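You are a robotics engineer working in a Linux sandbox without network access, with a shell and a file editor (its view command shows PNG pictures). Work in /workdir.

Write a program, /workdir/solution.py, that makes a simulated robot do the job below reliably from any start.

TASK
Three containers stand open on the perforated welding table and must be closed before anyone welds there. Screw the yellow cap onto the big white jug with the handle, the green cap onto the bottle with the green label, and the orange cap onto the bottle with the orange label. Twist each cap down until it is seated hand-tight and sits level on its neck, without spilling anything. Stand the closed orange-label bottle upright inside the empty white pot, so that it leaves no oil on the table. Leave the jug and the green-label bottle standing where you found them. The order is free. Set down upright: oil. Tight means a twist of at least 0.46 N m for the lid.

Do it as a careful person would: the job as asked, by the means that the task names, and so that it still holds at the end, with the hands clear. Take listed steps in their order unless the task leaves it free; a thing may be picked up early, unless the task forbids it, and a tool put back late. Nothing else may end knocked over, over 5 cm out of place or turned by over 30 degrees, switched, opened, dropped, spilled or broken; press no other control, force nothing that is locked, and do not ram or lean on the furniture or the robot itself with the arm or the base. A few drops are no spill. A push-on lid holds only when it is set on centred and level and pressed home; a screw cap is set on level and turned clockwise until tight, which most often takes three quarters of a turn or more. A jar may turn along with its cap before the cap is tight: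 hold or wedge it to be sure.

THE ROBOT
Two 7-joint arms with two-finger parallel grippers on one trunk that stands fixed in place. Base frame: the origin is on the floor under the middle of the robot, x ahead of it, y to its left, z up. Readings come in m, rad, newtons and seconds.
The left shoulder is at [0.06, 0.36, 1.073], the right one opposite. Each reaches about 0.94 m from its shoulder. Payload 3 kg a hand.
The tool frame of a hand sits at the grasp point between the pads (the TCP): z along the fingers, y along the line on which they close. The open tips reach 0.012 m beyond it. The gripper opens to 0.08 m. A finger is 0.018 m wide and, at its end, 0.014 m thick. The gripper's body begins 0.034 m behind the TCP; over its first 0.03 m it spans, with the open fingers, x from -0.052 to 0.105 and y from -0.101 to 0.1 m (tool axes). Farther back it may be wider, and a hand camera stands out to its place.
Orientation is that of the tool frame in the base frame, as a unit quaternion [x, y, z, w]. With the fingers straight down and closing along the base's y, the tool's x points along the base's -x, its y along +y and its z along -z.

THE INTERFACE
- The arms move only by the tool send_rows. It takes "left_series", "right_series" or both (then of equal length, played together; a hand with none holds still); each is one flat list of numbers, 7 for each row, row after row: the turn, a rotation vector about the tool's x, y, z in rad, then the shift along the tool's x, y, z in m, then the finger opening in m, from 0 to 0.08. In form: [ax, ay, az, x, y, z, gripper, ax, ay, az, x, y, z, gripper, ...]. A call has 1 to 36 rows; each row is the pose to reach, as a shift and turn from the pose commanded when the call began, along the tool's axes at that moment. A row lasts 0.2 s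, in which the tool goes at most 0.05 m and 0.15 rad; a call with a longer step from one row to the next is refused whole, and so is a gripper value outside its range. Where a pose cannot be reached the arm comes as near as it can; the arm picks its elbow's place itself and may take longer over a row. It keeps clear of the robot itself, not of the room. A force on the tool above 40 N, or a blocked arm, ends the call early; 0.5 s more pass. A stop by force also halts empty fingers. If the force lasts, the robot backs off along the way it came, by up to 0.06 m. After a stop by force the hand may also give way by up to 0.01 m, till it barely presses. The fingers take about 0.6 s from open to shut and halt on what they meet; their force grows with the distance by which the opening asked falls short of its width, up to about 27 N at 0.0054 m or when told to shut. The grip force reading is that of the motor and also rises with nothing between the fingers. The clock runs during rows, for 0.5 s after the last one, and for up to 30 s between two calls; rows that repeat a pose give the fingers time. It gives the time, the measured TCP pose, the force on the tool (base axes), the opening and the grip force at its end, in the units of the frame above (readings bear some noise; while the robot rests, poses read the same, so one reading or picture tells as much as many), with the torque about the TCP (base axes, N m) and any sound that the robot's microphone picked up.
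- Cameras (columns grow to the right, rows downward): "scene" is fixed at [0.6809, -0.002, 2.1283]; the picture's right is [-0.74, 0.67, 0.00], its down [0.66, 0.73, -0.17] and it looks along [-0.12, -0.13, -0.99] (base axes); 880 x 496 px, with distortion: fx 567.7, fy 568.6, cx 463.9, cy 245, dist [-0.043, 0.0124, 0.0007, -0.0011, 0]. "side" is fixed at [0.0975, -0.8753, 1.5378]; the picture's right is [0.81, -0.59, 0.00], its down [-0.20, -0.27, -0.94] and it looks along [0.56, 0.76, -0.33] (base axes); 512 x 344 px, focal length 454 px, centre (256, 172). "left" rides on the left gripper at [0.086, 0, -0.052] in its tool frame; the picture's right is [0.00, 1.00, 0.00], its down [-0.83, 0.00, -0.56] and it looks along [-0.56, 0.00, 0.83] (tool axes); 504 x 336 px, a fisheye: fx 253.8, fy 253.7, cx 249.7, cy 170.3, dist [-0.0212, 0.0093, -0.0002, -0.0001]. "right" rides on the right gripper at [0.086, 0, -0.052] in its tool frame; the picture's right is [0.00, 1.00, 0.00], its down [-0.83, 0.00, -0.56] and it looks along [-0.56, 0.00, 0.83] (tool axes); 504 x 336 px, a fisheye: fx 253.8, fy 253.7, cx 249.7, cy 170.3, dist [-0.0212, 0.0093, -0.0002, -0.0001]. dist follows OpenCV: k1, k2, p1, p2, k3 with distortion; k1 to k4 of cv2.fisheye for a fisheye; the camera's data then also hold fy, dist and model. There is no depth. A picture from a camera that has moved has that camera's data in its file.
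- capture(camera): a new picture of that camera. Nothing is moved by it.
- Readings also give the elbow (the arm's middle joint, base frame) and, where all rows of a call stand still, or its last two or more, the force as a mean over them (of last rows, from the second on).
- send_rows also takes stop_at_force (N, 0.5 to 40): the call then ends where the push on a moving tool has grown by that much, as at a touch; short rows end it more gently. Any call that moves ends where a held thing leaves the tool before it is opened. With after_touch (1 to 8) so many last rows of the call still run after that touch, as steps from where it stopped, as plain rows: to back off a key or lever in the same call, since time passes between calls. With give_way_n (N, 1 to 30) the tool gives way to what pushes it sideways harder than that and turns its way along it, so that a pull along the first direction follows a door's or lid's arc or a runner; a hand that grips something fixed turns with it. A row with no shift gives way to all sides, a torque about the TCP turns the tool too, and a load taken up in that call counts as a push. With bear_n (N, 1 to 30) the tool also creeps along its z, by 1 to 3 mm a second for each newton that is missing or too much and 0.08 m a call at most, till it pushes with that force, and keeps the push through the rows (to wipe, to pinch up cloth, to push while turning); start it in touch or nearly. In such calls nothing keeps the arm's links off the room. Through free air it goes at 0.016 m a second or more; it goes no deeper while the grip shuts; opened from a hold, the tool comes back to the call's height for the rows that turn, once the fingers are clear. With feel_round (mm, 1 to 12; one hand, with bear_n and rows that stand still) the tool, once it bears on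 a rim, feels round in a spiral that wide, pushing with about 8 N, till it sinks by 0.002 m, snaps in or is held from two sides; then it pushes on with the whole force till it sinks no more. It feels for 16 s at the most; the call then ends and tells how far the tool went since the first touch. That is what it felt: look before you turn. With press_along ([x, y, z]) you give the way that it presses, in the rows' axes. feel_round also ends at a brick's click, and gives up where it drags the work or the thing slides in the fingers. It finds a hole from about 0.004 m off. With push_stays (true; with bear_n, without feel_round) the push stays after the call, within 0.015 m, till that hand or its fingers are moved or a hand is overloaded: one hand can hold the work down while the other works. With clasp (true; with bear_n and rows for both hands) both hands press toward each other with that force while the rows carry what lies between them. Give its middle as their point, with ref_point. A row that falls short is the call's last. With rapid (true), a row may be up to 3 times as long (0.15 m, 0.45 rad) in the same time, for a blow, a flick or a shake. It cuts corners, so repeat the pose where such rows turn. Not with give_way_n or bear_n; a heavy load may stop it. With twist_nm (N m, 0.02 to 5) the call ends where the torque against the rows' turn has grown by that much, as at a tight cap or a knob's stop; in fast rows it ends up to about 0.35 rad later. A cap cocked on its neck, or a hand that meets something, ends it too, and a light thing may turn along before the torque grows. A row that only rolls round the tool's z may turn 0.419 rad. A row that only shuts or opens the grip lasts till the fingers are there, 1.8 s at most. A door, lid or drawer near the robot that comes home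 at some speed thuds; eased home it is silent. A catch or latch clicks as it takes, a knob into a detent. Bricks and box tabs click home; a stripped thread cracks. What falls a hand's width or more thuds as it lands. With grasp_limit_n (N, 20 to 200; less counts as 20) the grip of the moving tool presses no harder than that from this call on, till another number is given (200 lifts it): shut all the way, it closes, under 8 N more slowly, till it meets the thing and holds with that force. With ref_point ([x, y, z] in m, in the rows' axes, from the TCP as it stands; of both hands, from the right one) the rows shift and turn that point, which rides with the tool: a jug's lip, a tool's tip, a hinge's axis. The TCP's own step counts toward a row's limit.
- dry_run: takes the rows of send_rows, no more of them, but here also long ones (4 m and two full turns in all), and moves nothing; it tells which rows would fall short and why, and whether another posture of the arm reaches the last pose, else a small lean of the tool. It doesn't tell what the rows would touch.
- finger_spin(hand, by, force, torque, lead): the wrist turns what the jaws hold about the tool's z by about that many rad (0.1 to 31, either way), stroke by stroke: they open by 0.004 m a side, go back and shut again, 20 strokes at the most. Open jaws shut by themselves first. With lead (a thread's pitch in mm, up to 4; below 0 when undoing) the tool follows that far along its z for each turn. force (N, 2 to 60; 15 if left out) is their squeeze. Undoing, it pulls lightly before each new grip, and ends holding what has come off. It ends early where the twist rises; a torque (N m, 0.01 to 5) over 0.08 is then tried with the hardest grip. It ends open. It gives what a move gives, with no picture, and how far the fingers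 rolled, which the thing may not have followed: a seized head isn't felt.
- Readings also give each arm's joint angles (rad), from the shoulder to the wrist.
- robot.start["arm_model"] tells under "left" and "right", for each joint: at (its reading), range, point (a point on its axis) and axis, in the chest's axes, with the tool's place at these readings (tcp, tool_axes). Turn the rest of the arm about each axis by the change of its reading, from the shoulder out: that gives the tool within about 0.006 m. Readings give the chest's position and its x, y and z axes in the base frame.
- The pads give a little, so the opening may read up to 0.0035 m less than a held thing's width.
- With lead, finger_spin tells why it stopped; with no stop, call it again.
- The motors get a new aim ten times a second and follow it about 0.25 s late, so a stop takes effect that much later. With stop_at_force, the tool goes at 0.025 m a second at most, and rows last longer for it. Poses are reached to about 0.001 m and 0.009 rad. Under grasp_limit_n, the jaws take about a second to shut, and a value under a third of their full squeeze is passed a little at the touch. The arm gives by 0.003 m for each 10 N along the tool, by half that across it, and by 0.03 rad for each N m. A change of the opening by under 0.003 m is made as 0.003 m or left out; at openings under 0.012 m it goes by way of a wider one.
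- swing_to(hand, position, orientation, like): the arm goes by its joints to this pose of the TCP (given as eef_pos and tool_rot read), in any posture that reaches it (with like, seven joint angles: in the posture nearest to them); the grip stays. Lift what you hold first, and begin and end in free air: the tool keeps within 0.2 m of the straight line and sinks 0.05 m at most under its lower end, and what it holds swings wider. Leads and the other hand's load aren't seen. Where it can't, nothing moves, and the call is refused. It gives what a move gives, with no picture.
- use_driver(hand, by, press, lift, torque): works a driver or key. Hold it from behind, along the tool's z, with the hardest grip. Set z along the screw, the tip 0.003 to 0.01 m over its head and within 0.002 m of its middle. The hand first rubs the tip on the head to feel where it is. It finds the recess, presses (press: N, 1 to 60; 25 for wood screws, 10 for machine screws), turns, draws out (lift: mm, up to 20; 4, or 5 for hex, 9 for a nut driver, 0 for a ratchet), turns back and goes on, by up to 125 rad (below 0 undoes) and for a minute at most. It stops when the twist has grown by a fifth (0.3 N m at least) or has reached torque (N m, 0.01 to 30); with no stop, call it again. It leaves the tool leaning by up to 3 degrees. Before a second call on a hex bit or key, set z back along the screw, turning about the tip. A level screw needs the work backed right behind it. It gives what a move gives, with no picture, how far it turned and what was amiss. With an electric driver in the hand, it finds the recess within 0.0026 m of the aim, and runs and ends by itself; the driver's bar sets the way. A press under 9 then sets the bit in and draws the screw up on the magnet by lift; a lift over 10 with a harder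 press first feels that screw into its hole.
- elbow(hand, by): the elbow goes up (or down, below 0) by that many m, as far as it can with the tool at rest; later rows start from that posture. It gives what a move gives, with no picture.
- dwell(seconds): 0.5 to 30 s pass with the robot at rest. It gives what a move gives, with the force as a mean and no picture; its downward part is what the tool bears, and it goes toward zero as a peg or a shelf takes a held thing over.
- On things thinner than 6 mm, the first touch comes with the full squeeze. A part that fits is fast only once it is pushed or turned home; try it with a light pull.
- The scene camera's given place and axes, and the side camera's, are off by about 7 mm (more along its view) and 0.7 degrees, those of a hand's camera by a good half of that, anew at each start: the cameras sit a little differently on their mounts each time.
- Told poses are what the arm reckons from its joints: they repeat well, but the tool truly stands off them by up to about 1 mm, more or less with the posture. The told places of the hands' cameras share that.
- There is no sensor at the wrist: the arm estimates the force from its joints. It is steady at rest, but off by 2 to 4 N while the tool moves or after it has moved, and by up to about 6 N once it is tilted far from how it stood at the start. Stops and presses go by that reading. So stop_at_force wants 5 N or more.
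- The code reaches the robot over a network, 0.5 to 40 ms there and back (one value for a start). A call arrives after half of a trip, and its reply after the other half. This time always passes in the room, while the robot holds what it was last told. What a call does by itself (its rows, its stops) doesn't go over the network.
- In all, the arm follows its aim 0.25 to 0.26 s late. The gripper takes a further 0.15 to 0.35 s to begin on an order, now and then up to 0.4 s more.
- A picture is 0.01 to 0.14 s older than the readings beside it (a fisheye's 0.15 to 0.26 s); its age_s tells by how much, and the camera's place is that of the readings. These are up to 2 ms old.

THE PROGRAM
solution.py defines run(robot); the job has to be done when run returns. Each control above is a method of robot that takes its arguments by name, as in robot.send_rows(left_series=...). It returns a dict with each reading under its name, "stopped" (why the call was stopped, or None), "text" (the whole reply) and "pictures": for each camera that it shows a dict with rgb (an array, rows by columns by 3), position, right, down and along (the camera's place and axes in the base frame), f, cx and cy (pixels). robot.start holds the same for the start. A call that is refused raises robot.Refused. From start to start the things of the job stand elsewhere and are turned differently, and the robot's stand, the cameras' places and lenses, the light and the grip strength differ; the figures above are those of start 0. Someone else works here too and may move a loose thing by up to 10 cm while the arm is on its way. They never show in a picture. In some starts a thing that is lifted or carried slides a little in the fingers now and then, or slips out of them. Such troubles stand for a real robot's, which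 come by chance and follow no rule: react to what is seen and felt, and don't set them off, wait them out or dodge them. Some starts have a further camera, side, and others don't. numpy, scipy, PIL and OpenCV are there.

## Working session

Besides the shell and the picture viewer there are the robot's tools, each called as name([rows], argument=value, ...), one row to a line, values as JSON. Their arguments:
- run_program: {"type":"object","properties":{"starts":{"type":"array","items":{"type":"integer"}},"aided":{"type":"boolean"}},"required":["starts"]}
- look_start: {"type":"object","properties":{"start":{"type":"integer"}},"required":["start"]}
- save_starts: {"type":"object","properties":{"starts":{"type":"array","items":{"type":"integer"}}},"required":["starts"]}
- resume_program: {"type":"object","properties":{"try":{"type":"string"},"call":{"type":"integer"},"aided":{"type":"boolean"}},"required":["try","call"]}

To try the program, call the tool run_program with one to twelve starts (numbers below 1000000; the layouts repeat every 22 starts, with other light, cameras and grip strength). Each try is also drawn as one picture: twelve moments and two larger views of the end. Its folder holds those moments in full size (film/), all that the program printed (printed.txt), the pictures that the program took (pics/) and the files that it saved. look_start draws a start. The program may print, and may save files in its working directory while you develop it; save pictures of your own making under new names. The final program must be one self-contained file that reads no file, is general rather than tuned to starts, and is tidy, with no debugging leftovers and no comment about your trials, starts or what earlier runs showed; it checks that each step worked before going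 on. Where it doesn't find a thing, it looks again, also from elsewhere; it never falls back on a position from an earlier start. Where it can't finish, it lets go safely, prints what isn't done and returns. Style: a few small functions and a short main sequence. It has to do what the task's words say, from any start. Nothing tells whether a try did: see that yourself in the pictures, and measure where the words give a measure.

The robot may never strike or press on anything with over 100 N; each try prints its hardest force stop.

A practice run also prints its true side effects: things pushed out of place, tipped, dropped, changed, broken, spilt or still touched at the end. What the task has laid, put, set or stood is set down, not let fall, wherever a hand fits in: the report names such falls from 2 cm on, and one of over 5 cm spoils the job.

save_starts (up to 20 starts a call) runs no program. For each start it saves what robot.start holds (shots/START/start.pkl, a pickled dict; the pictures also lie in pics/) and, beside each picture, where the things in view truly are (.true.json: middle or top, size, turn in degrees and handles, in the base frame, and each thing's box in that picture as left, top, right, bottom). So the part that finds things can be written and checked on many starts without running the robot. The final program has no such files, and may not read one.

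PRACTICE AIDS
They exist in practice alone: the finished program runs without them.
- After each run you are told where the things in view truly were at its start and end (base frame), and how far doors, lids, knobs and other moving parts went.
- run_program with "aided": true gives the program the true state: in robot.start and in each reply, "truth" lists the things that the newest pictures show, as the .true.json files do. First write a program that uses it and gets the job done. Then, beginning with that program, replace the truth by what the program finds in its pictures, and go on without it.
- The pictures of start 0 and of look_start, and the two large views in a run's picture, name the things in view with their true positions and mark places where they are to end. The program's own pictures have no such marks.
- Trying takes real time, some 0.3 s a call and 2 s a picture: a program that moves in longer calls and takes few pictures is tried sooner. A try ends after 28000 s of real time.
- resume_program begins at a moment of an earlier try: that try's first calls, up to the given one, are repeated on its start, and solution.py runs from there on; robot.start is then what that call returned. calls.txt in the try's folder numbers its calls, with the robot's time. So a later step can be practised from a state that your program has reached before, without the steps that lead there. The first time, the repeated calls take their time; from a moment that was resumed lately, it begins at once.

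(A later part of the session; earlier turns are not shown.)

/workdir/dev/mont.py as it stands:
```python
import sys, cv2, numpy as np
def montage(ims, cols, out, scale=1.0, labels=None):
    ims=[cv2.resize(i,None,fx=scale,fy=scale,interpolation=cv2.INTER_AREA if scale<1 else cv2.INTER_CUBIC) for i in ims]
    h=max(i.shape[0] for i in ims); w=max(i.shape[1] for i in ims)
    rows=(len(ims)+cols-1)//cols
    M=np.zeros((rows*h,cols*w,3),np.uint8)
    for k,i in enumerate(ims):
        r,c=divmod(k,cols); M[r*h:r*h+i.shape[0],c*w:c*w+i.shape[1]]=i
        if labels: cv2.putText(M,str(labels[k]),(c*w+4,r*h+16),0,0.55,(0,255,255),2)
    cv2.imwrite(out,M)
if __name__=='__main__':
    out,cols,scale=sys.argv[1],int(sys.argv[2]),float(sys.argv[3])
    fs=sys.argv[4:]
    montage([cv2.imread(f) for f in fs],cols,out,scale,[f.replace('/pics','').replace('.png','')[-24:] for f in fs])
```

View /workdir/dev/m1.png

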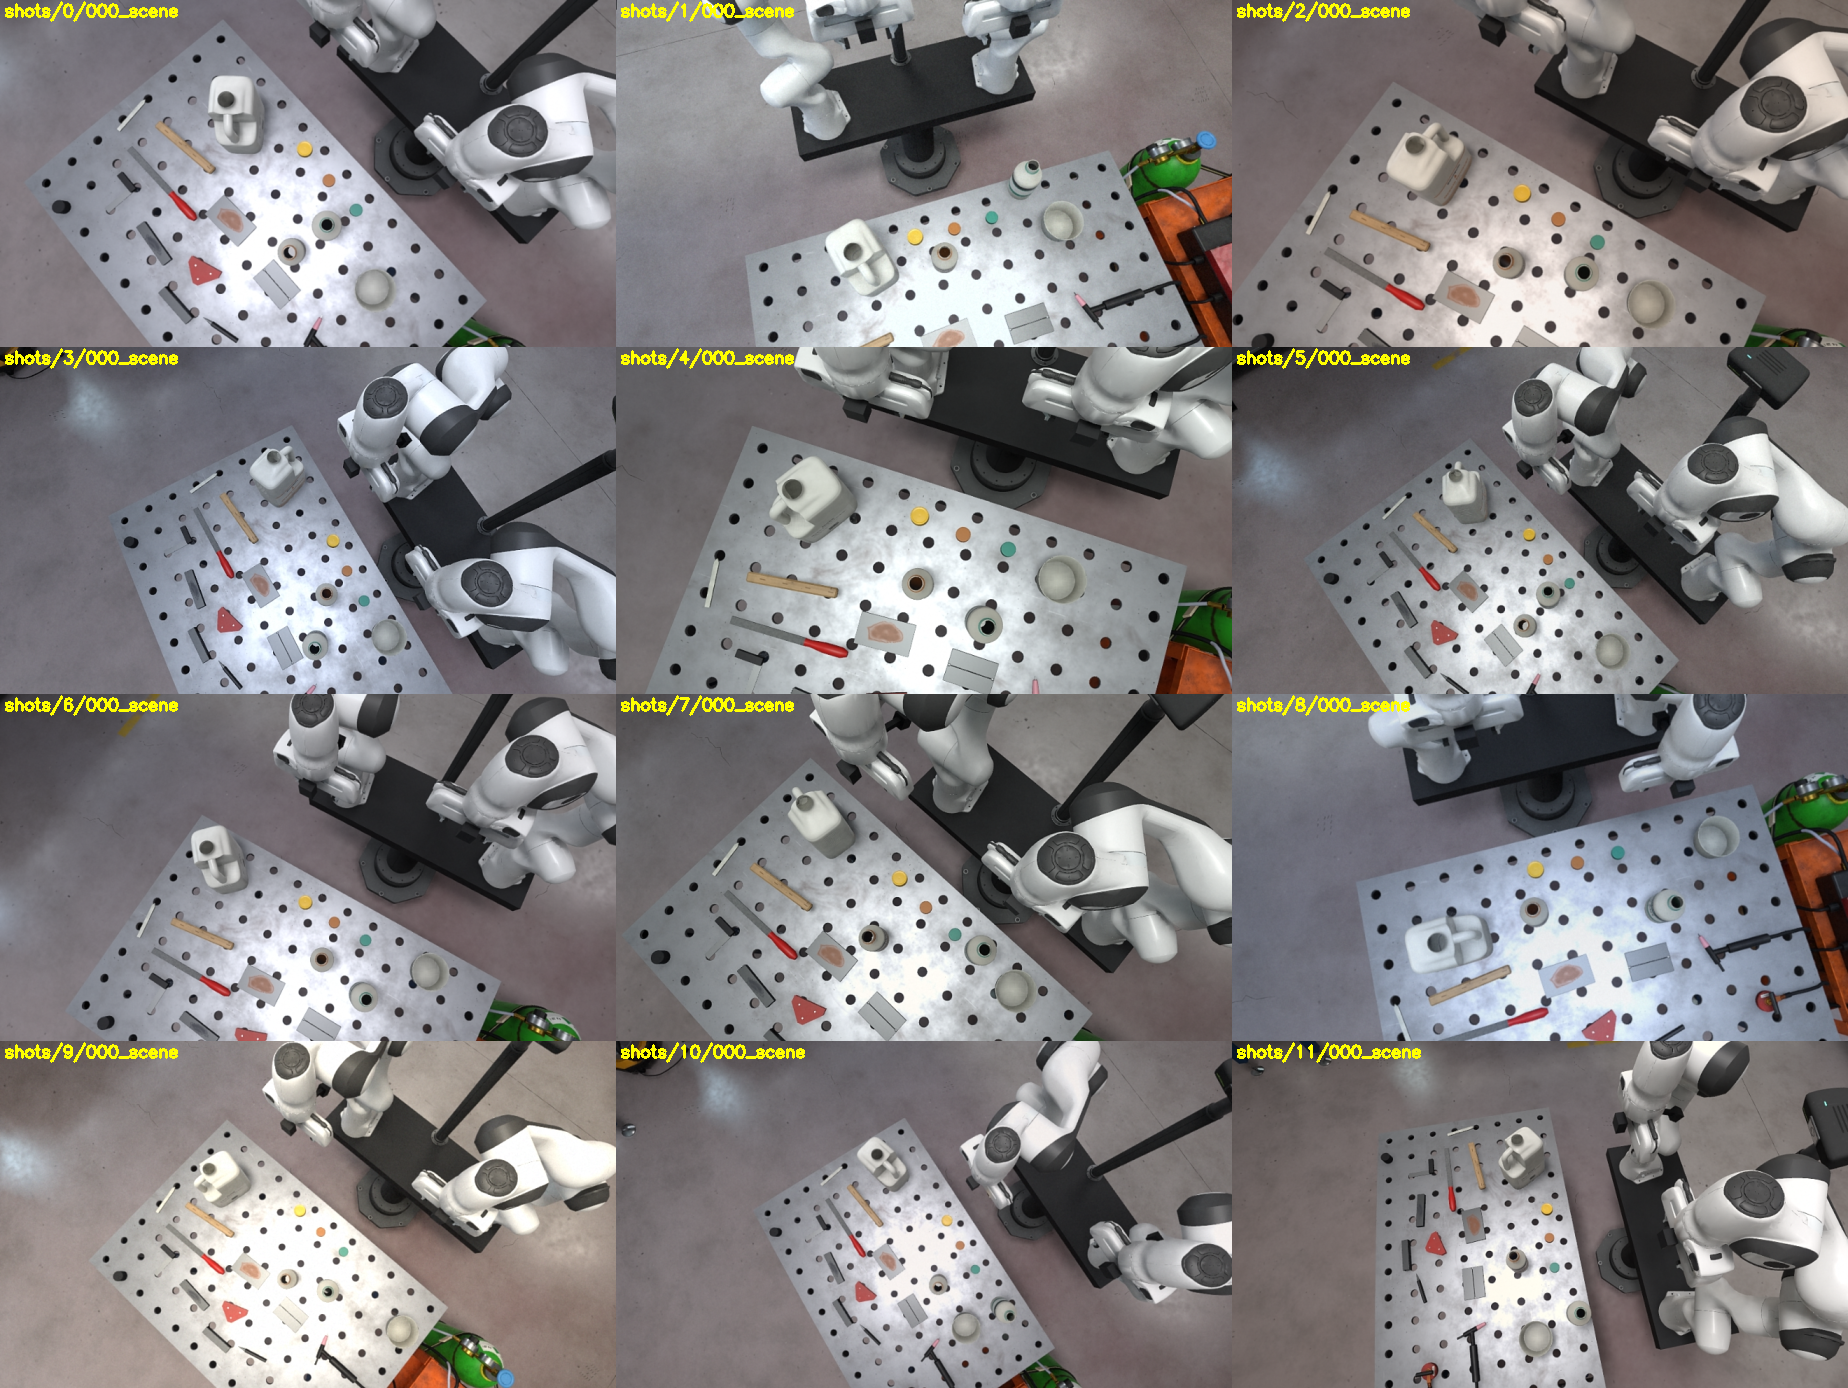

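View /workdir/dev/m2.png

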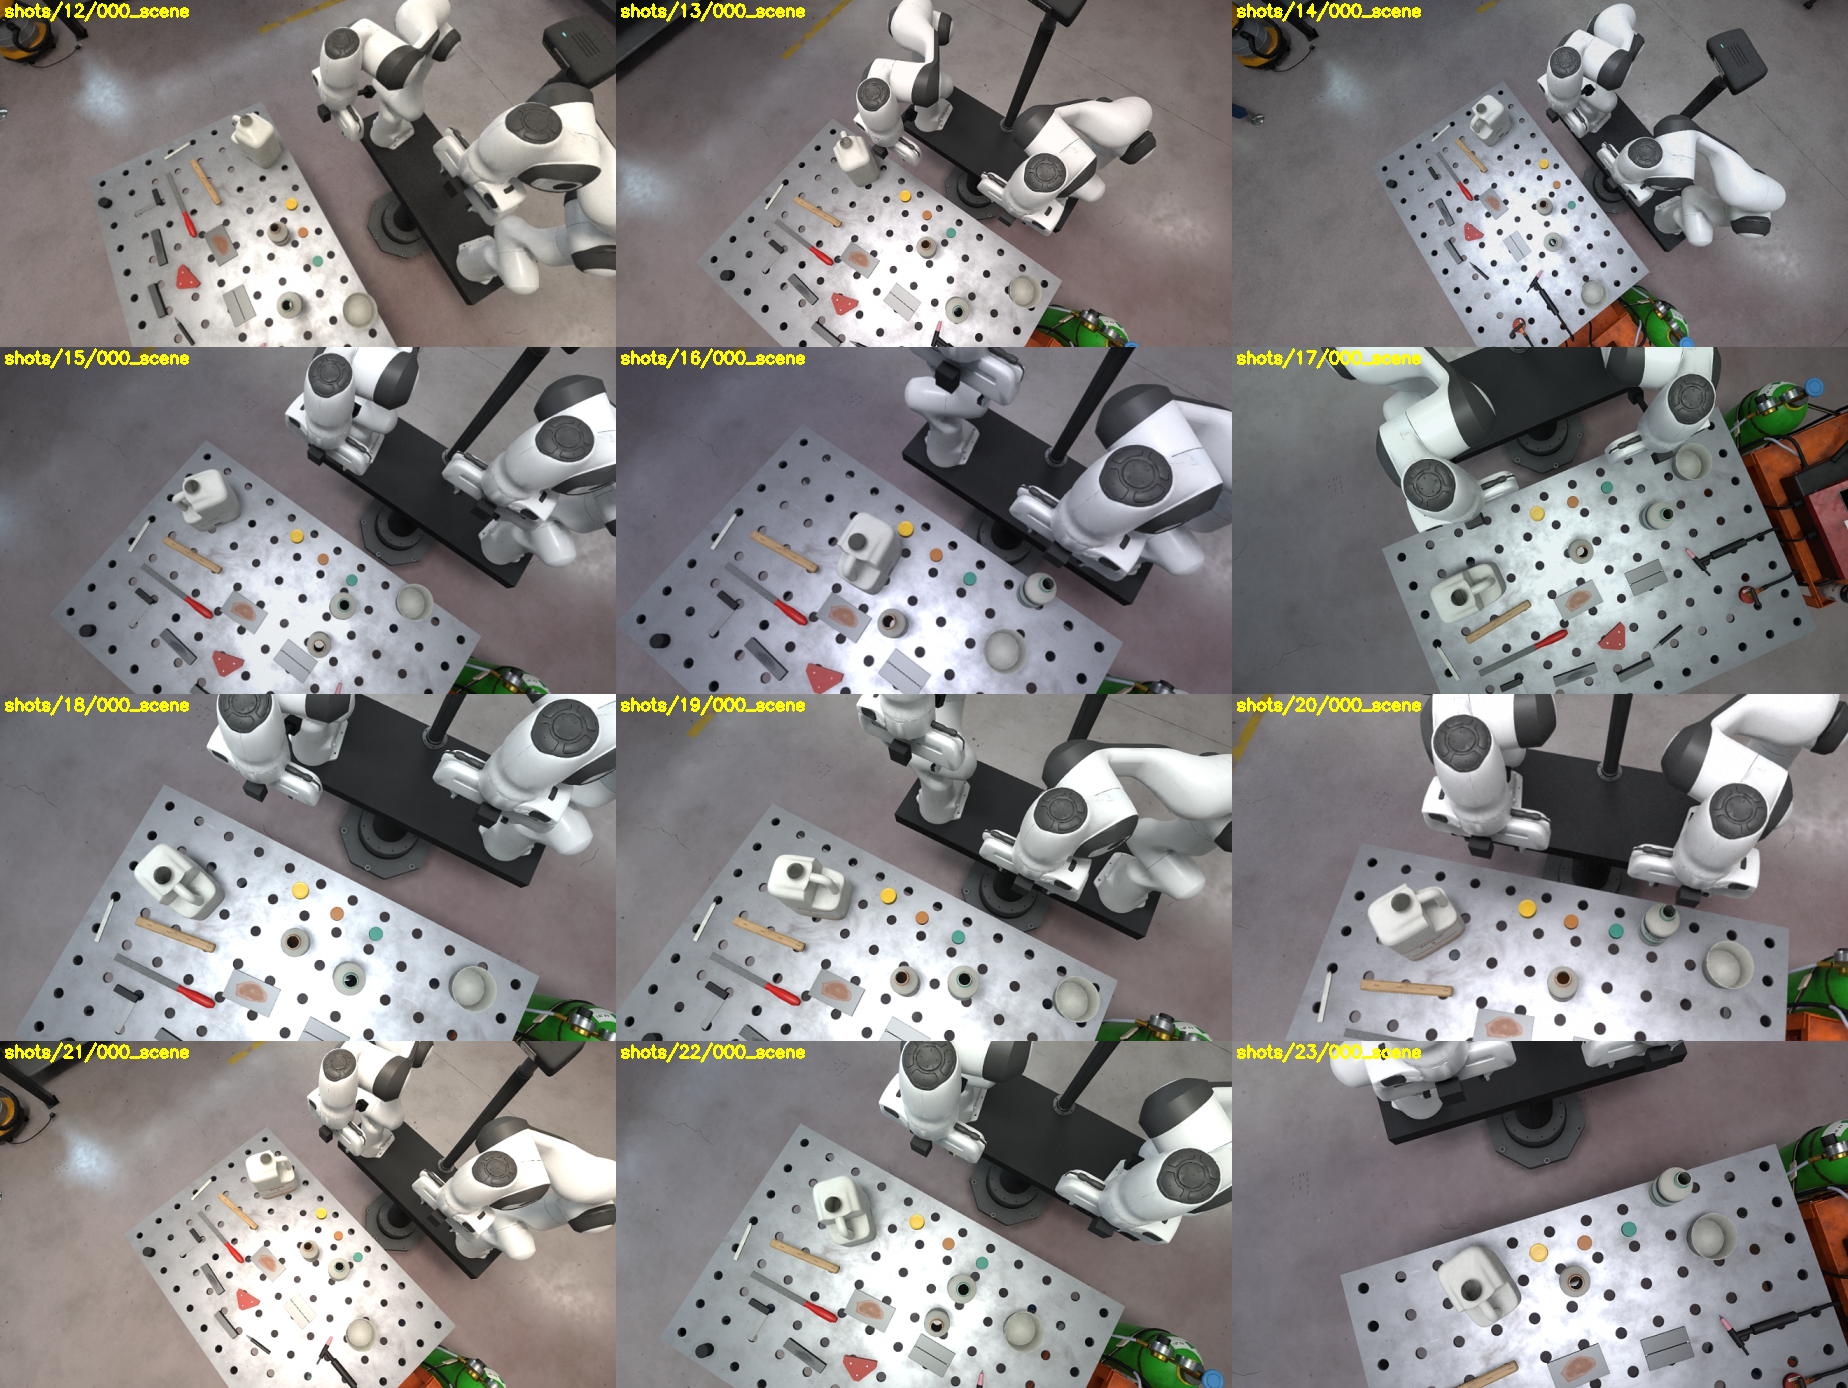

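```bash
cd /workdir; cat > dev/lib0.py <<'E'
import numpy as np, json, pickle
from scipy.spatial.transform import Rotation as Rot

class Arms:
    def __init__(s, robot):
        s.robot=robot; s.last=dict(robot.start); s.cmd={}; s.grip={}
        for h in ('left','right'):
            s.cmd[h]=s.pose(h); s.grip[h]=min(0.08,max(0,s.last[h+'_gripper_width']))
    def pose(s,h):
        return np.array(s.last[h+'_eef_pos'],float), Rot.from_quat(s.last[h+'_tool_rot']).as_matrix()
    def note(s,r):
        s.last.update({k:v for k,v in r.items() if k!='pictures'}); return r
    def go(s,h,p=None,R=None,grip=None,v=0.04,w=0.13,hold=0,**kw):
        p0,R0=s.cmd[h]
        p=p0 if p is None else np.array(p,float); R=R0 if R is None else R
        if grip is not None: s.grip[h]=grip
        rv=Rot.from_matrix(R0.T@R).as_rotvec(); d=R0.T@(p-p0)
        n=max(1,int(np.ceil(max(np.linalg.norm(d)/v,np.linalg.norm(rv)/w))))
        if n+hold>36:
            s.go(h,(p0+p)/2,R0@Rot.from_rotvec(rv/2).as_matrix(),v=v,w=w,**kw)
            return s.go(h,p,R,v=v,w=w,hold=hold,**kw)
        rows=[]
        for i in range(1,n+1+hold):
            t=min(1,i/n); rows+=list(rv*t)+list(d*t)+[s.grip[h]]
        r=s.note(s.robot.send_rows(**{h+'_series':[float(x) for x in rows]},**kw))
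        pm,Rm=s.pose(h)
        err=np.linalg.norm(pm-p); er=Rot.from_matrix(R.T@Rm).magnitude()
        s.cmd[h]=(p,R) if (not r['stopped'] and err<0.004) else (pm,Rm)
        print(f'go {h} {np.round(p,4)} err {np.round((pm-p)*1000,1)} {er:.4f} stop={r["stopped"]} F={r[h+"_contact_force"]} T={r[h+"_wrist_torque"]} w={r[h+"_gripper_width"]} q={r[h+"_joint angles"]}')
        return r
    def swing(s,h,p,R,like=None):
        kw={} if like is None else {'like':[float(x) for x in like]}
        r=s.note(s.robot.swing_to(hand=h,position=[float(x) for x in p],orientation=[float(x) for x in Rot.from_matrix(R).as_quat()],**kw))
        s.cmd[h]=(np.array(p,float),R)
        print('swing',h,np.round(p,3),r['stopped'],r[h+'_eef_pos'],r[h+'_joint angles'])
        return r
    def cap(s,c):
        r=s.robot.capture(camera=c); s.note(r); return r['pictures'][c]

def down(yaw=0.0,pitch=0.0):
    "fingers down; camera on the side facing -heading; pitch>0 tilts the fingers toward the heading"
    return Rot.from_euler('z',yaw).as_matrix()@Rot.from_euler('y',-pitch).as_matrix()@np.diag([-1.,1,-1])
def truth(r): return {t['name']:t for t in r.get('truth',[])}
E
cat > dev/e1.py <<'E'
def run(robot):
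    A=Arms(robot)
    print(json.dumps(robot.start.get('truth')))
    T=truth(robot.start)
    r=A.go('left',[0.5,0.08,1.3],down())
    print(r['text']); print(list(r['pictures']))
    r=robot.capture(camera='left'); print(r['text']); print(r.get('truth'))
    A.go('left',[0.649,-0.023,1.20],down()); A.cap('left')
    A.go('left',[0.60,-0.023,1.17],down()); A.cap('left')
    A.go('left',[0.58,-0.023,1.22],down(0,0.5)); A.cap('left')
    A.go('left',[0.667,0.196,1.15],down()); A.cap('left')
    A.go('left',[0.4,0.3,1.35],down())
    A.go('right',[0.55,-0.1,1.05],down(-1.57)); A.cap('right')
    A.go('right',[0.5,-0.2,1.35],down())
    A.go('right',[0.60,-0.43,1.28],down()); A.cap('right')
    A.go('right',[0.4,-0.3,1.35],down())
E
cat dev/lib0.py dev/e1.py > solution.py
```

```text
(no output)
```

run_program(starts=[0], aided=true)

```text
start 0: the program ran to its end; ended at 20 s after 17 calls; force stops 0; side effects: none; picture: runs/003_start0/film.png
truly, at the start (base frame, m): grease remover jug middle [0.629, -0.417, 1.074], turned 46.0 degrees; coolant concentrate bottle middle [0.649, -0.023, 1.039], turned -102.0 degrees; gear oil bottle middle [0.766, -0.036, 1.029], turned -153.0 degrees; drip pot top [0.667, 0.196, 0.944], turned -113.0 degrees; lid middle [0.55, 0.0, 0.948], turned -90.0 degrees
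truly, at the end (base frame, m): grease remover jug middle [0.629, -0.417, 1.074], turned 46.0 degrees; coolant concentrate bottle middle [0.649, -0.023, 1.039], turned -102.0 degrees; gear oil bottle middle [0.766, -0.036, 1.029], turned -153.0 degrees; drip pot top [0.667, 0.196, 0.944], turned -113.0 degrees; lid middle [0.54, -0.24, 0.951], turned -90.0 degrees
 remover jug', 'centre': [0.629, -0.417, 1.074], 'size': [0.17, 0.118, 0.268], 'yaw': 46.0, 'tilt': 0, 'foot_top_z': [0.94, 1.208], 'handles': [[0.677, -0.367, 1.111]]}, {'name': 'coolant concentrate bottle', 'centre': [0.649, -0.023, 1.039], 'size': [0.08, 0.08, 0.198], 'yaw': -102.0, 'tilt': 0, 'foot_top_z': [0.94, 1.138]}, {'name': 'gear oil bottle', 'centre': [0.766, -0.036, 1.029], 'size': [0.072, 0.072, 0.178], 'yaw': -153.0, 'tilt': 0, 'foot_top_z': [0.94, 1.118]}, {'name': 'drip pot', 'top': [0.667, 0.196, 0.944], 'size': [0.072, 0.072], 'yaw': -113.0}, {'name': 'lid', 'centre': [0.55, 0.0, 0.948], 'size': [0.038, 0.038, 0.016], 'yaw': -90.0, 'tilt': 0, 'foot_top_z': [0.94, 0.956]}, {'name': 'drip pot', 'centre': [0.667, 0.196, 0.975], 'size': [0.116, 0.113, 0.07], 'yaw': -113.0, 'tilt': 0, 'foot_top_z': [0.94, 1.01]}, {'name': 'lid', 'centre': [0.55, -0.12, 0.948], 'size': [0.038, 0.038, 0.016], 'yaw': -90.0, 'tilt': 0, 'foot_top_z': [0.94, 0.956]}]
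go left [ 0.649 -0.023  1.2  ] err [-0.7 -0.1  0.5] 0.0020 stop=None F=[-0.5, 0.6, 0.5] T=[-0.08, 0.07, -0.02] w=0.0799 q=[0.511, 0.564, 0.113, 0.934, -0.061, 1.648, 0.6]
go left [ 0.6   -0.023  1.17 ] err [ 0.2 -0.1 -0.3] 0.0020 stop=None F=[-0.6, 0.5, 0.8] T=[-0.06, 0.01, -0.06] w=0.0799 q=[0.515, 0.34, 0.129, 1.361, -0.044, 1.442, 0.642]
go left [ 0.58  -0.023  1.22 ] err [ 0.3  0.4 -0.4] 0.0053 stop=None F=[-0.1, 0.2, 2.1] T=[-0.09, 0.13, 0.04] w=0.0799 q=[0.585, 0.04, 0.122, 1.77, -0.391, 0.977, 0.873]
go left [0.667 0.196 1.15 ] err [-0.8  1.1  0.4] 0.0092 stop=None F=[0.7, -0.8, 0.4] T=[0.03, 0.14, -0.12] w=0.0799 q=[0.309, 0.211, -0.054, 1.592, 0.021, 1.335, 0.248]
go left [0.4  0.3  1.35] err [-0.5  0.4  0. ] 0.0020 stop=None F=[-0.3, 0.0, 1.3] T=[0.01, 0.07, -0.1] w=0.0799 q=[0.309, -0.559, -0.084, 1.885, -0.045, 1.813, 0.227]
go right [ 0.55 -0.1   1.05] err [-0.1  0.1  0.6] 0.0049 stop=None F=[0.3, -0.4, -1.0] T=[-0.01, 0.07, 0.39] w=0.0799 q=[-0.049, 0.051, 0.545, 2.07, -0.033, 1.031, 2.08]
go right [ 0.5  -0.2   1.35] err [0.8 0.4 1.6] 0.0092 stop=None F=[-0.3, 0.5, -2.6] T=[-0.14, 0.07, 0.16] w=0.0799 q=[-0.014, -0.199, 0.307, 1.552, 0.056, 1.78, 0.29]
go right [ 0.6  -0.43  1.28] err [2.3 1.1 2.1] 0.0115 stop=None F=[-0.8, 0.0, 0.1] T=[-0.09, 0.1, 0.32] w=0.0799 q=[-0.183, -0.009, 0.058, 1.536, -0.002, 1.618, -0.136]
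go right [ 0.4  -0.3   1.35] err [ 1.9 -0.5  0.8] 0.0087 stop=None F=[-0.2, -0.5, -1.5] T=[0.13, 0.21, 0.31] w=0.0799 q=[-0.129, -0.562, 0.187, 1.873, 0.096, 1.822, 0.047]
```

```bash
cd /workdir; ls runs/003_start0 runs/003_start0/pics; cat runs/003_start0/calls.txt | cut -c1-200; head -c 4000 runs/003_start0/printed.txt; python3 dev/mont.py dev/m1.png 2 1.8 runs/003_start0/pics/00[1-9]*.png runs/003_start0/pics/01*.png
```

```text
runs/003_start0:
calls.txt
film
film.png
pics
printed.txt
solution.py

runs/003_start0/pics:
000_left.json
000_left.png
000_right.json
000_right.png
000_scene.json
000_scene.png
000_side.json
000_side.png
002_left.json
002_left.png
004_left.json
004_left.png
006_left.json
006_left.png
009_left.json
009_left.png
011_left.json
011_left.png
015_right.json
015_right.png
019_right.json
019_right.png
1 1.2 s send_rows
2 1.2 s capture
3 3.0 s send_rows
4 3.0 s capture
5 4.0 s send_rows
6 4.0 s capture
7 5.4 s send_rows
8 5.5 s capture
9 7.4 s send_rows
10 7.4 s capture
11 9.8 s send_rows
12 13.0 s send_rows
13 13.0 s capture
14 16.1 s send_rows
15 18.1 s send_rows
16 18.1 s capture
17 20.1 s send_rows
[{"name": "grease remover jug", "centre": [0.629, -0.417, 1.074], "size": [0.17, 0.118, 0.268], "yaw": 46.0, "tilt": 0, "foot_top_z": [0.94, 1.208], "handles": [[0.677, -0.367, 1.111]]}, {"name": "coolant concentrate bottle", "centre": [0.649, -0.023, 1.039], "size": [0.08, 0.08, 0.198], "yaw": -102.0, "tilt": 0, "foot_top_z": [0.94, 1.138]}, {"name": "gear oil bottle", "centre": [0.766, -0.036, 1.029], "size": [0.072, 0.072, 0.178], "yaw": -153.0, "tilt": 0, "foot_top_z": [0.94, 1.118]}, {"name": "drip pot", "top": [0.667, 0.196, 0.944], "size": [0.072, 0.072], "yaw": -113.0}, {"name": "lid", "centre": [0.55, 0.0, 0.948], "size": [0.038, 0.038, 0.016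], "yaw": -90.0, "tilt": 0, "foot_top_z": [0.94, 0.956]}]
go left [0.5  0.08 1.3 ] err [-0.1  0.8  0.4] 0.0028 stop=None F=[0.5, -0.6, 0.9] T=[0.06, 0.09, -0.02] w=0.0799 q=[0.463, -0.079, 0.096, 1.567, 0.009, 1.653, 0.557]
time_s: 1.2
left_eef_pos: [0.4999, 0.0808, 1.3004]
left_tool_rot: [0.001, 1.0, 0.0, -0.001]
left_contact_force: [0.5, -0.6, 0.9]
left_wrist_torque: [0.06, 0.09, -0.02]
left_gripper_width: 0.0799
left_grasp_force: 0.1
left_joint angles: [0.463, -0.079, 0.096, 1.567, 0.009, 1.653, 0.557]
left_elbow: [0.1082, 0.3268, 1.3941]
right_eef_pos: [0.3967, -0.2788, 1.4032]
right_tool_rot: [0.001, 1.0, 0.0, 0.0]
right_contact_force: [-0.2, 0.1, -0.8]
right_wrist_torque: [-0.05, -0.03, 0.27]
right_gripper_width: 0.0799
right_grasp_force: 0.1
right_joint angles: [0.098, -0.468, 0.084, 1.66, 0.04, 1.948, 0.188]
right_elbow: [-0.0091, -0.3602, 1.3921]
left joints allow a turn about the tool's z of: [4.189, -1.396]
chest position: [-0.0002, 0.0001, 1.0729]
chest axes: [[1.0, 0.0, 0.0003], [0.0, 1.0, 0.0], [-0.0003, 0.0, 1.0]]
[]
taken
[{'name': 'grease remover jug', 'centre': [0.629, -0.417, 1.074], 'size': [0.17, 0.118, 0.268], 'yaw': 46.0, 'tilt': 0, 'foot_top_z': [0.94, 1.208], 'handles': [[0.677, -0.367, 1.111]]}, {'name': 'coolant concentrate bottle', 'centre': [0.649, -0.023, 1.039], 'size': [0.08, 0.08, 0.198], 'yaw': -102.0, 'tilt': 0, 'foot_top_z': [0.94, 1.138]}, {'name': 'gear oil bottle', 'centre': [0.766, -0.036, 1.029], 'size': [0.072, 0.072, 0.178], 'yaw': -153.0, 'tilt': 0, 'foot_top_z': [0.94, 1.118]}, {'name': 'drip pot', 'top': [0.667, 0.196, 0.944], 'size': [0.072, 0.072], 'yaw': -113.0}, {'name': 'lid', 'centre': [0.55, 0.0, 0.948], 'size': [0.038, 0.038, 0.016], 'yaw': -90.0, 'tilt': 0, 'foot_top_z': [0.94, 0.956]}, {'name': 'drip pot', 'centre':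 [0.667, 0.196, 0.975], 'size': [0.116, 0.113, 0.07], 'yaw': -113.0, 'tilt': 0, 'foot_top_z': [0.94, 1.01]}, {'name': 'lid', 'centre': [0.55, -0.12, 0.948], 'size': [0.038, 0.038, 0.016], 'yaw': -90.0, 'tilt': 0, 'foot_top_z': [0.94, 0.956]}]
go left [ 0.649 -0.023  1.2  ] err [-0.7 -0.1  0.5] 0.0020 stop=None F=[-0.5, 0.6, 0.5] T=[-0.08, 0.07, -0.02] w=0.0799 q=[0.511, 0.564, 0.113, 0.934, -0.061, 1.648, 0.6]
go left [ 0.6   -0.023  1.17 ] err [ 0.2 -0.1 -0.3] 0.0020 stop=None F=[-0.6, 0.5, 0.8] T=[-0.06, 0.01, -0.06] w=0.0799 q=[0.515, 0.34, 0.129, 1.361, -0.044, 1.442, 0.642]
go left [ 0.58  -0.023  1.22 ] err [ 0.3  0.4 -0.4] 0.0053 stop=None F=[-0.1, 0.2, 2.1] T=[-0.09, 0.13, 0.04] w=0.0799 q=[0.585, 0.04, 0.122, 1.77, -0.391, 0.977, 0.873]
go left [0.667 0.196 1.15 ] err [-0.8  1.1  0.4] 0.0092 stop=None F=[0.7, -0.8, 0.4] T=[0.03, 0.14, -0.12] w=0.0799 q=[0.309, 0.211, -0.054, 1.592, 0.021, 1.335, 0.248]
go left [0.4  0.3  1.35] err [-0.5  0.4  0. ] 0.0020 stop=None F=[-0.3, 0.0, 1.3] T=[0.01, 0.07, -0.1] w=0.0799 q=[0.309, -0.559, -0.084, 1.885, -0.045, 1.813, 0.227]
go right [ 0.55 -0.1   1.05] err [-0.1  0.1  0.6] 0.0049 stop=None F=[0.3, -0.4, -1.0] T=[-0.01, 0.07, 0.39] w=0.0799 q=[-0.049, 0.051, 0.545, 2.07, -0.033, 1.031, 2.08]
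go right [ 0.5  -0.2   1.35] err [0.8 0.4 1.6] 0.0092 stop=None F=[-0.3, 0.5, -2.6] T=[-0.14, 0.07, 0.16] w=0.0799 q=[-0.014, -0.199, 0.307, 1.552, 0.056, 1.78, 0.29]
go right [ 0.6  -0.43  1.28] err [2.3 1.1 2.1] 0.0115 stop=None F=[-0.8, 0.0, 0.1] T=[-0.09, 0.1, 0.32] w=0.079
```

View /workdir/runs/003_start0/film.png

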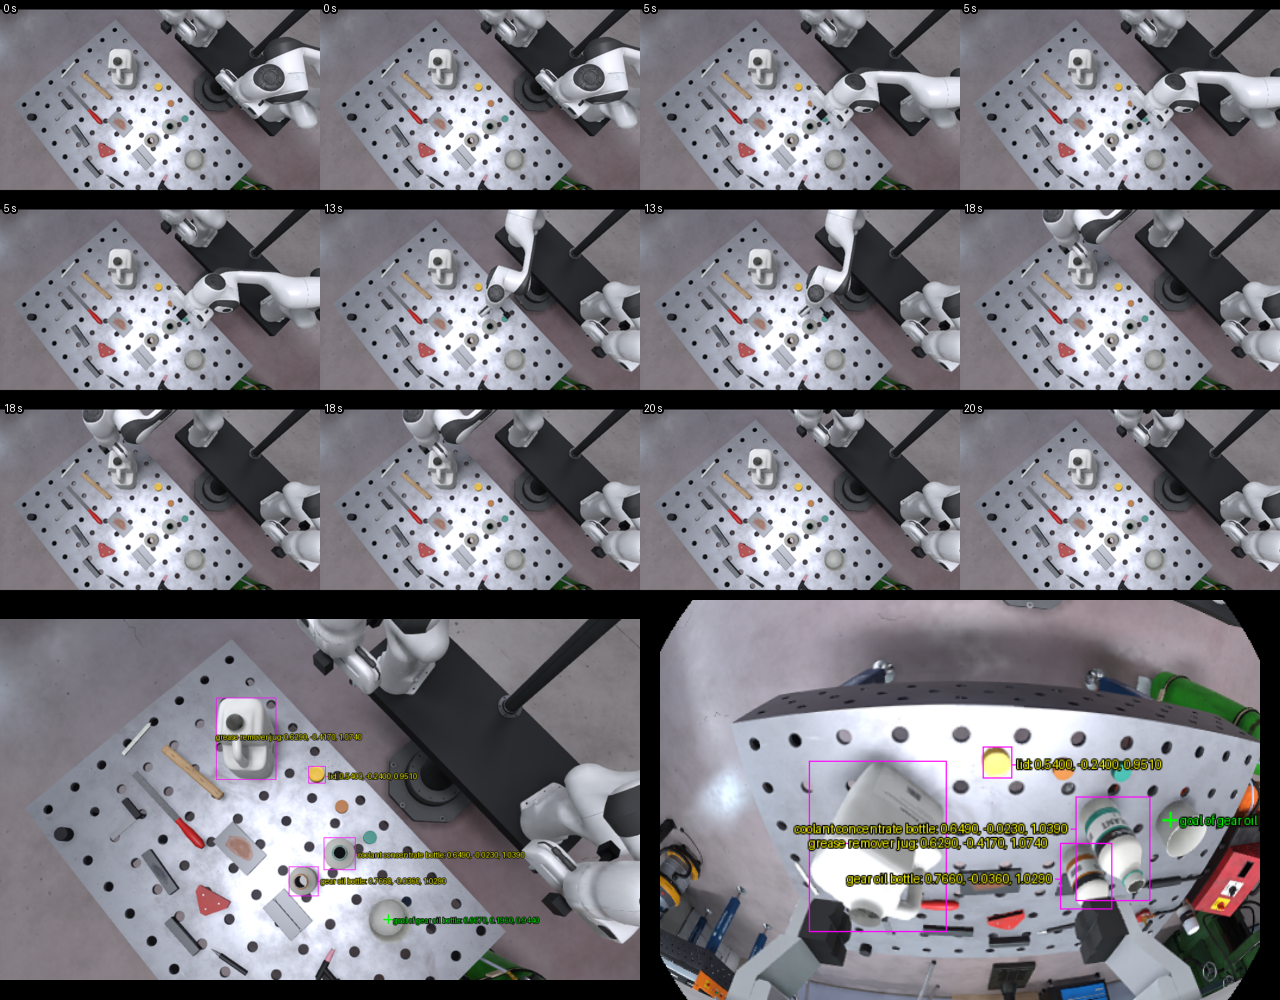

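```bash
cd /workdir; python3 dev/mont.py dev/m1.png 2 1.8 runs/003_start0/pics/{004_left,006_left,009_left,011_left,015_right,019_right}.png
```

```text
(no output)
```

View /workdir/dev/m1.png

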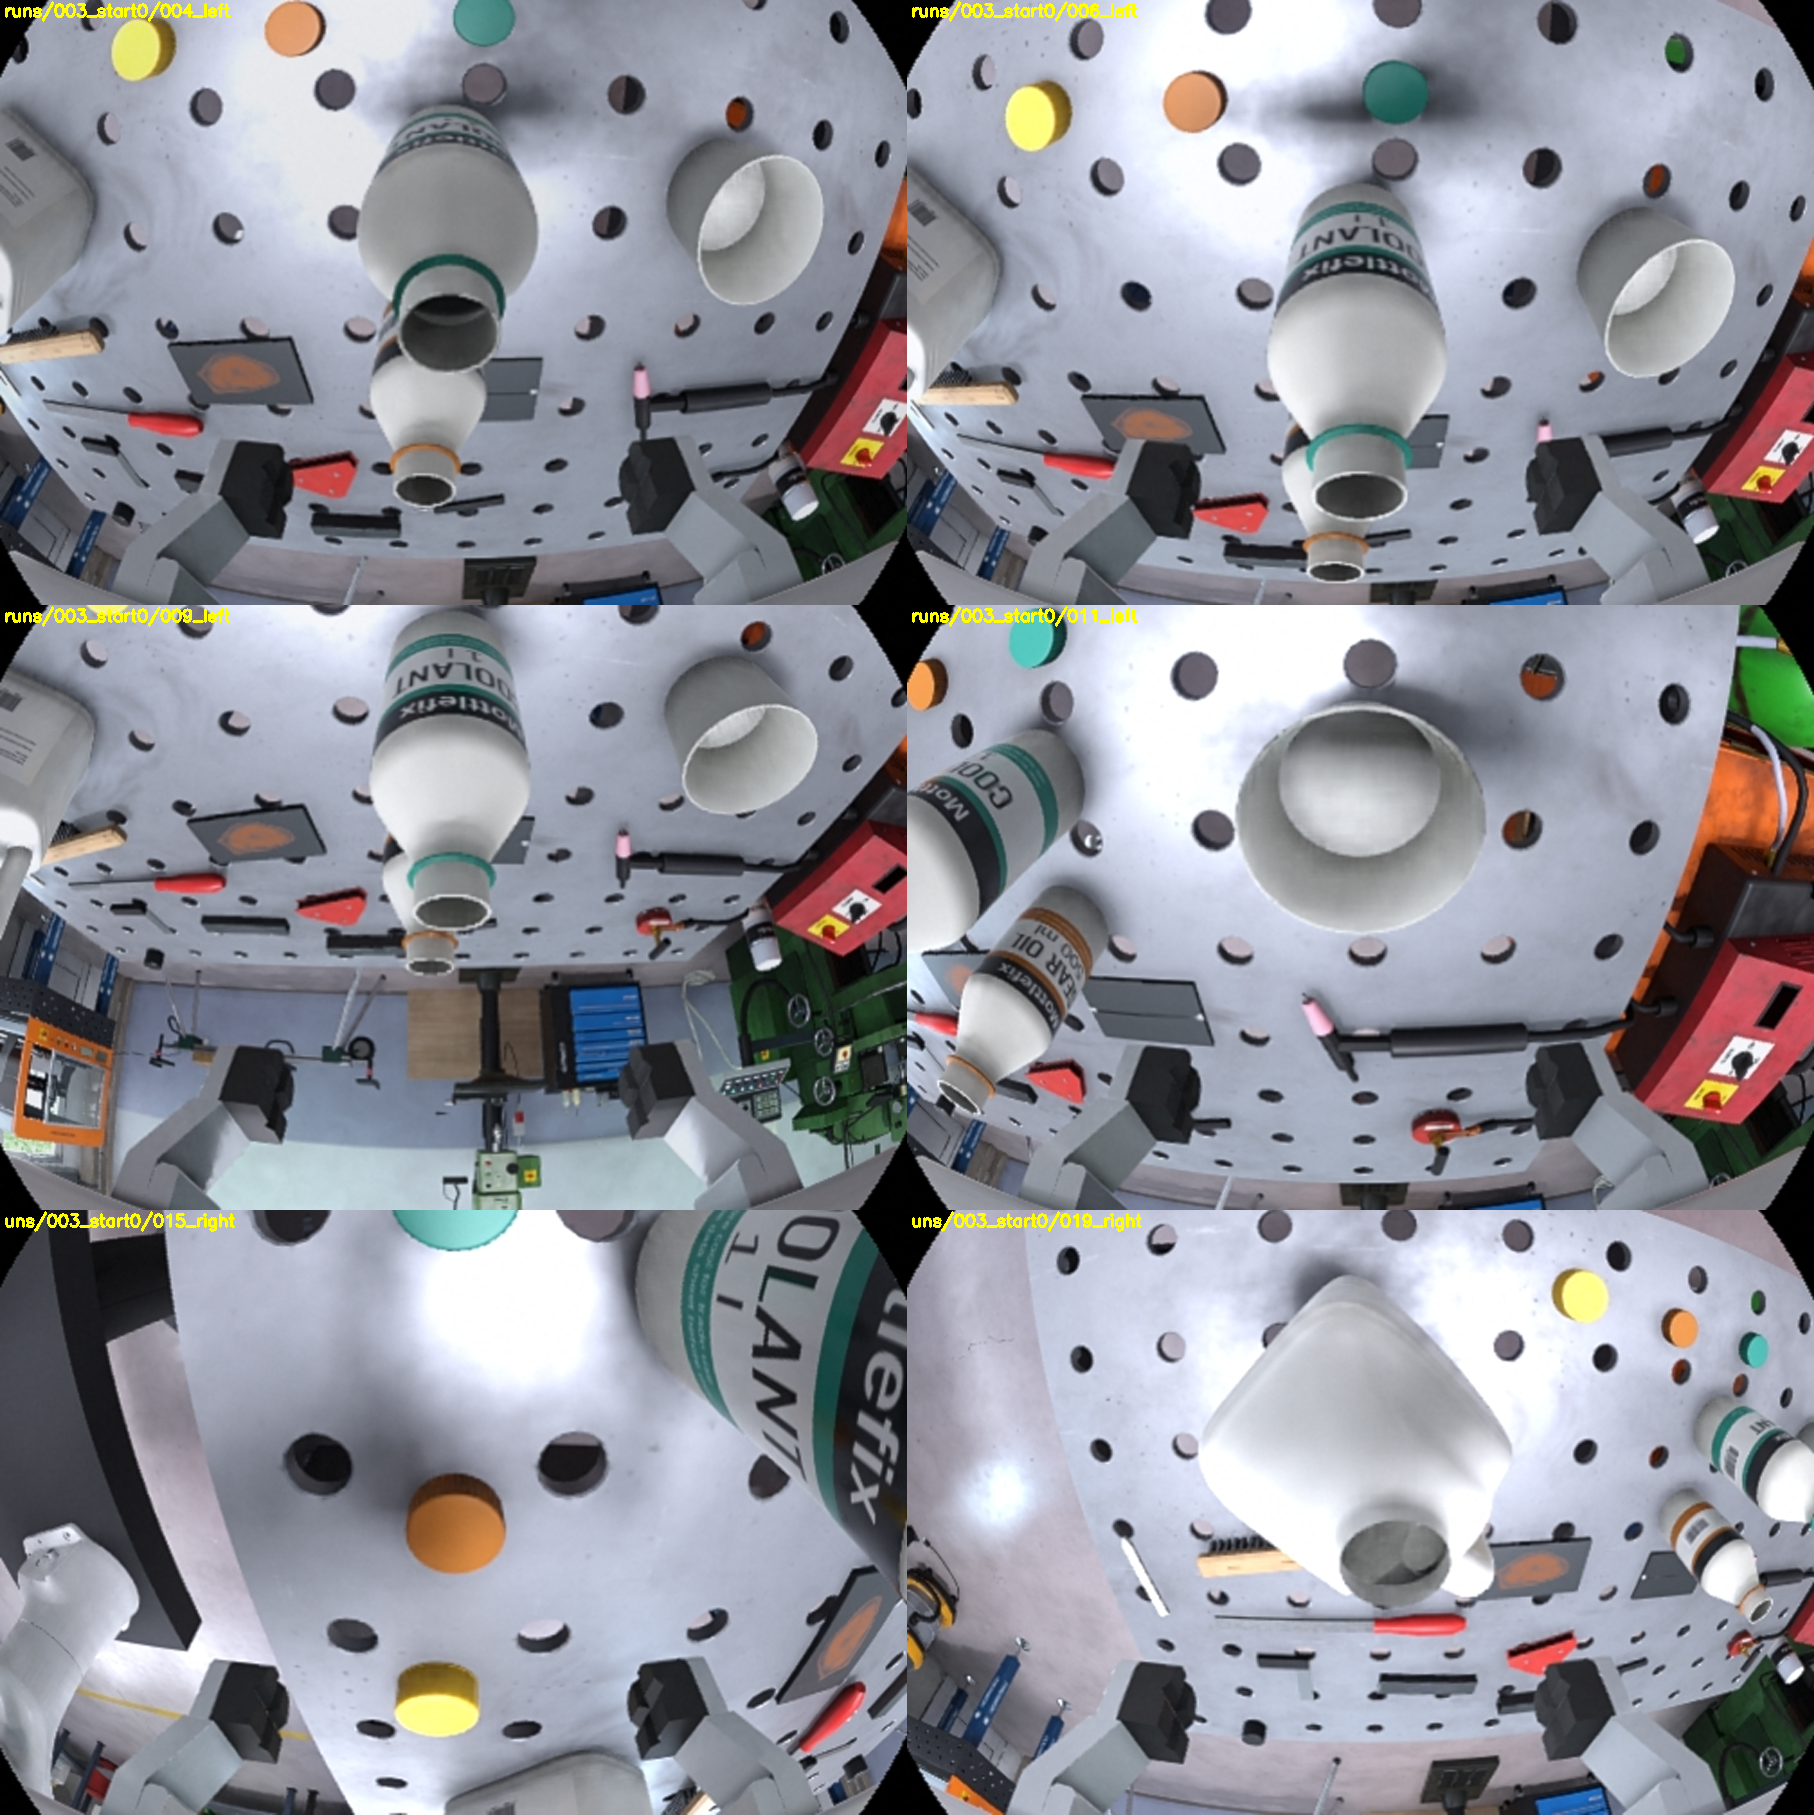

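```bash
cd /workdir; cat > dev/e2.py <<'E'
def show(A,tag,names=('lid','coolant concentrate bottle'),cam='left'):
    r=A.robot.capture(camera=cam)
    print('   ',tag,[(t['name'][:4],t.get('centre'),t['yaw'],t.get('tilt')) for t in r.get('truth',[]) if t['name'] in names and t.get('centre',[0,0,0])[2]>1.0])
def run(robot):
    A=Arms(robot)
    h='left'
    Y=-0.2
    A.go(h,[0.55,0.0,1.2],down(Y),grip=0.06)
    A.go(h,[0.55,0.0,0.99],stop_at_force=8)
    A.go(h,[0.55,0.0,0.955],v=0.01,stop_at_force=8)
    A.cap(h)
    r=A.go(h,grip=0.0); print(r['text'])
    A.cap(h)
    A.go(h,[0.545,0.0,1.18],v=0.03)
    A.go(h,[0.649,-0.023,1.175],down(1.4)); show(A,'above')
    A.go(h,[0.649,-0.023,1.158],v=0.005); show(A,'near')
    r=A.go(h,[0.649,-0.023,1.13],v=0.002,stop_at_force=6); print(r['text']); show(A,'touch')
    r=A.go(h,hold=4,bear_n=10); print(r['text']); show(A,'bear')
    y=1.4
    for i in range(14):
        y-=0.35
        p,R=A.cmd[h]
        r=A.go(h,p,R@Rot.from_rotvec([0,0,0.35]).as_matrix(),w=0.07,bear_n=10)
        A.cmd[h]=A.pose(h)
        print(r['text'].split('chest axes')[1][60:])
        show(A,'turn%d'%i)
    A.go(h,grip=0.06)
    A.go(h,A.cmd[h][0]+[0,0,0.06]); show(A,'end')
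E
cat dev/lib0.py dev/e2.py > solution.py
```

```text
(no output)
```

run_program(starts=[0], aided=true)

```text
start 0: the program ran to its end; ended at 51 s after 46 calls; force stops 0; side effects: none; picture: runs/004_start0/film.png
truly, at the start (base frame, m): grease remover jug middle [0.629, -0.417, 1.074], turned 46.0 degrees; coolant concentrate bottle middle [0.649, -0.023, 1.039], turned -102.0 degrees; gear oil bottle middle [0.766, -0.036, 1.029], turned -153.0 degrees; drip pot top [0.667, 0.196, 0.944], turned -113.0 degrees; lid middle [0.55, 0.0, 0.948], turned -90.0 degrees
truly, at the end (base frame, m): grease remover jug middle [0.629, -0.417, 1.074], turned 46.0 degrees; coolant concentrate bottle middle [0.65, -0.023, 1.039], turned -138.0 degrees; gear oil bottle middle [0.766, -0.036, 1.029], turned -153.0 degrees; drip pot top [0.667, 0.196, 0.944], turned -113.0 degrees; lid middle [0.65, -0.023, 1.134], turned 79.0 degrees; lid middle [0.55, -0.12, 0.948], turned -90.0 degrees; drip pot middle [0.667, 0.196, 0.975], turned -113.0 degrees; tacked weld coupon middle [0.866, 0.002, 0.943], turned -90.0 degrees; lid middle [0.54, -0.24, 0.951], turned -90.0 degrees; steel plate middle [0.846, -0.228, 0.944], turned -86.0 degrees; tig torch middle [0.884, 0.246, 0.952], turned -90.0 degrees
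 1.456, -0.396]

    turn6 [('cool', [0.649, -0.023, 1.039], -104.0, 0), ('lid', [0.649, -0.023, 1.135], -139.0, 0)]
go left [ 0.6485 -0.0231  1.1417] err [-0.3 -0.1 -0.1] 0.0066 stop=None F=[-0.4, -1.5, 9.1] T=[-0.09, 0.4, 0.07] w=0.0367 q=[0.321, 0.524, 0.37, 1.185, -0.175, 1.466, -0.731]

    turn7 [('cool', [0.649, -0.023, 1.039], -104.0, 0), ('lid', [0.648, -0.023, 1.135], -159.0, 0)]
go left [ 0.6482 -0.0232  1.1416] err [ 0.   0.1 -0.2] 0.0084 stop=None F=[0.7, -0.4, 9.4] T=[-0.01, 0.64, 0.0] w=0.0367 q=[0.293, 0.534, 0.415, 1.176, -0.204, 1.478, -1.066]
, 1.0]]
    turn8 [('cool', [0.649, -0.023, 1.039], -104.0, 0), ('lid', [0.648, -0.023, 1.135], -180.0, 0)]
go left [ 0.6482 -0.0231  1.1414] err [-0.2  0.9 -0.1] 0.0027 stop=None F=[-1.6, -0.6, 6.5] T=[0.21, 0.42, -0.01] w=0.0367 q=[0.26, 0.539, 0.464, 1.18, -0.229, 1.48, -1.407]

    turn9 [('cool', [0.649, -0.022, 1.039], -104.0, 0), ('lid', [0.648, -0.022, 1.134], 160.0, 1)]
go left [ 0.648  -0.0222  1.1413] err [ 0.1 -0.8 -0.3] 0.0103 stop=None F=[0.2, -0.5, 11.9] T=[0.39, 0.55, 0.02] w=0.0367 q=[0.234, 0.55, 0.51, 1.176, -0.264, 1.485, -1.738]

    turn10 [('cool', [0.649, -0.023, 1.039], -104.0, 0), ('lid', [0.649, -0.022, 1.134], 140.0, 0)]
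go left [ 0.6481 -0.023   1.141 ] err [ 0.   0.1 -0.2] 0.0073 stop=None F=[-0.3, 0.4, 10.1] T=[0.45, 0.17, -0.11] w=0.0367 q=[0.201, 0.555, 0.559, 1.183, -0.293, 1.484, -2.079]

    turn11 [('cool', [0.649, -0.023, 1.039], -104.0, 0), ('lid', [0.649, -0.022, 1.134], 119.0, 0)]
go left [ 0.6481 -0.0229  1.1408] err [ 1.5  1.8 -0.2] 0.0035 stop=None F=[-0.1, 2.9, 9.1] T=[0.31, -0.06, -0.05] w=0.0367 q=[0.168, 0.565, 0.607, 1.183, -0.323, 1.484, -2.417]
, 1.0]]
    turn12 [('cool', [0.65, -0.021, 1.039], -120.0, 0), ('lid', [0.65, -0.021, 1.134], 99.0, 0)]
go left [ 0.6496 -0.0211  1.1406] err [-0.4 -1.7 -0.1] 0.0059 stop=None F=[-0.5, 0.3, 10.6] T=[0.2, -0.23, -0.11] w=0.0367 q=[0.136, 0.574, 0.66, 1.19, -0.351, 1.48, -2.751]

    turn13 [('cool', [0.65, -0.023, 1.039], -138.0, 0), ('lid', [0.65, -0.023, 1.134], 79.0, 0)]
go left [ 0.6492 -0.0228  1.1405] err [-0.1  0.1  0. ] 0.0000 stop=None F=[-1.7, 0.2, 0.8] T=[-0.03, -0.15, 0.02] w=0.0597 q=[0.136, 0.572, 0.66, 1.192, -0.353, 1.48, -2.751]
go left [ 0.6492 -0.0228  1.2005] err [ 0.   0.2 -5.7] 0.0144 stop=None F=[0.7, 1.2, 0.7] T=[-0.12, 0.1, -0.05] w=0.0597 q=[0.199, 0.618, 0.653, 0.967, -0.36, 1.651, -2.772]
    end [('cool', [0.65, -0.023, 1.039], -138.0, 0), ('lid', [0.65, -0.023, 1.134], 79.0, 0)]
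```

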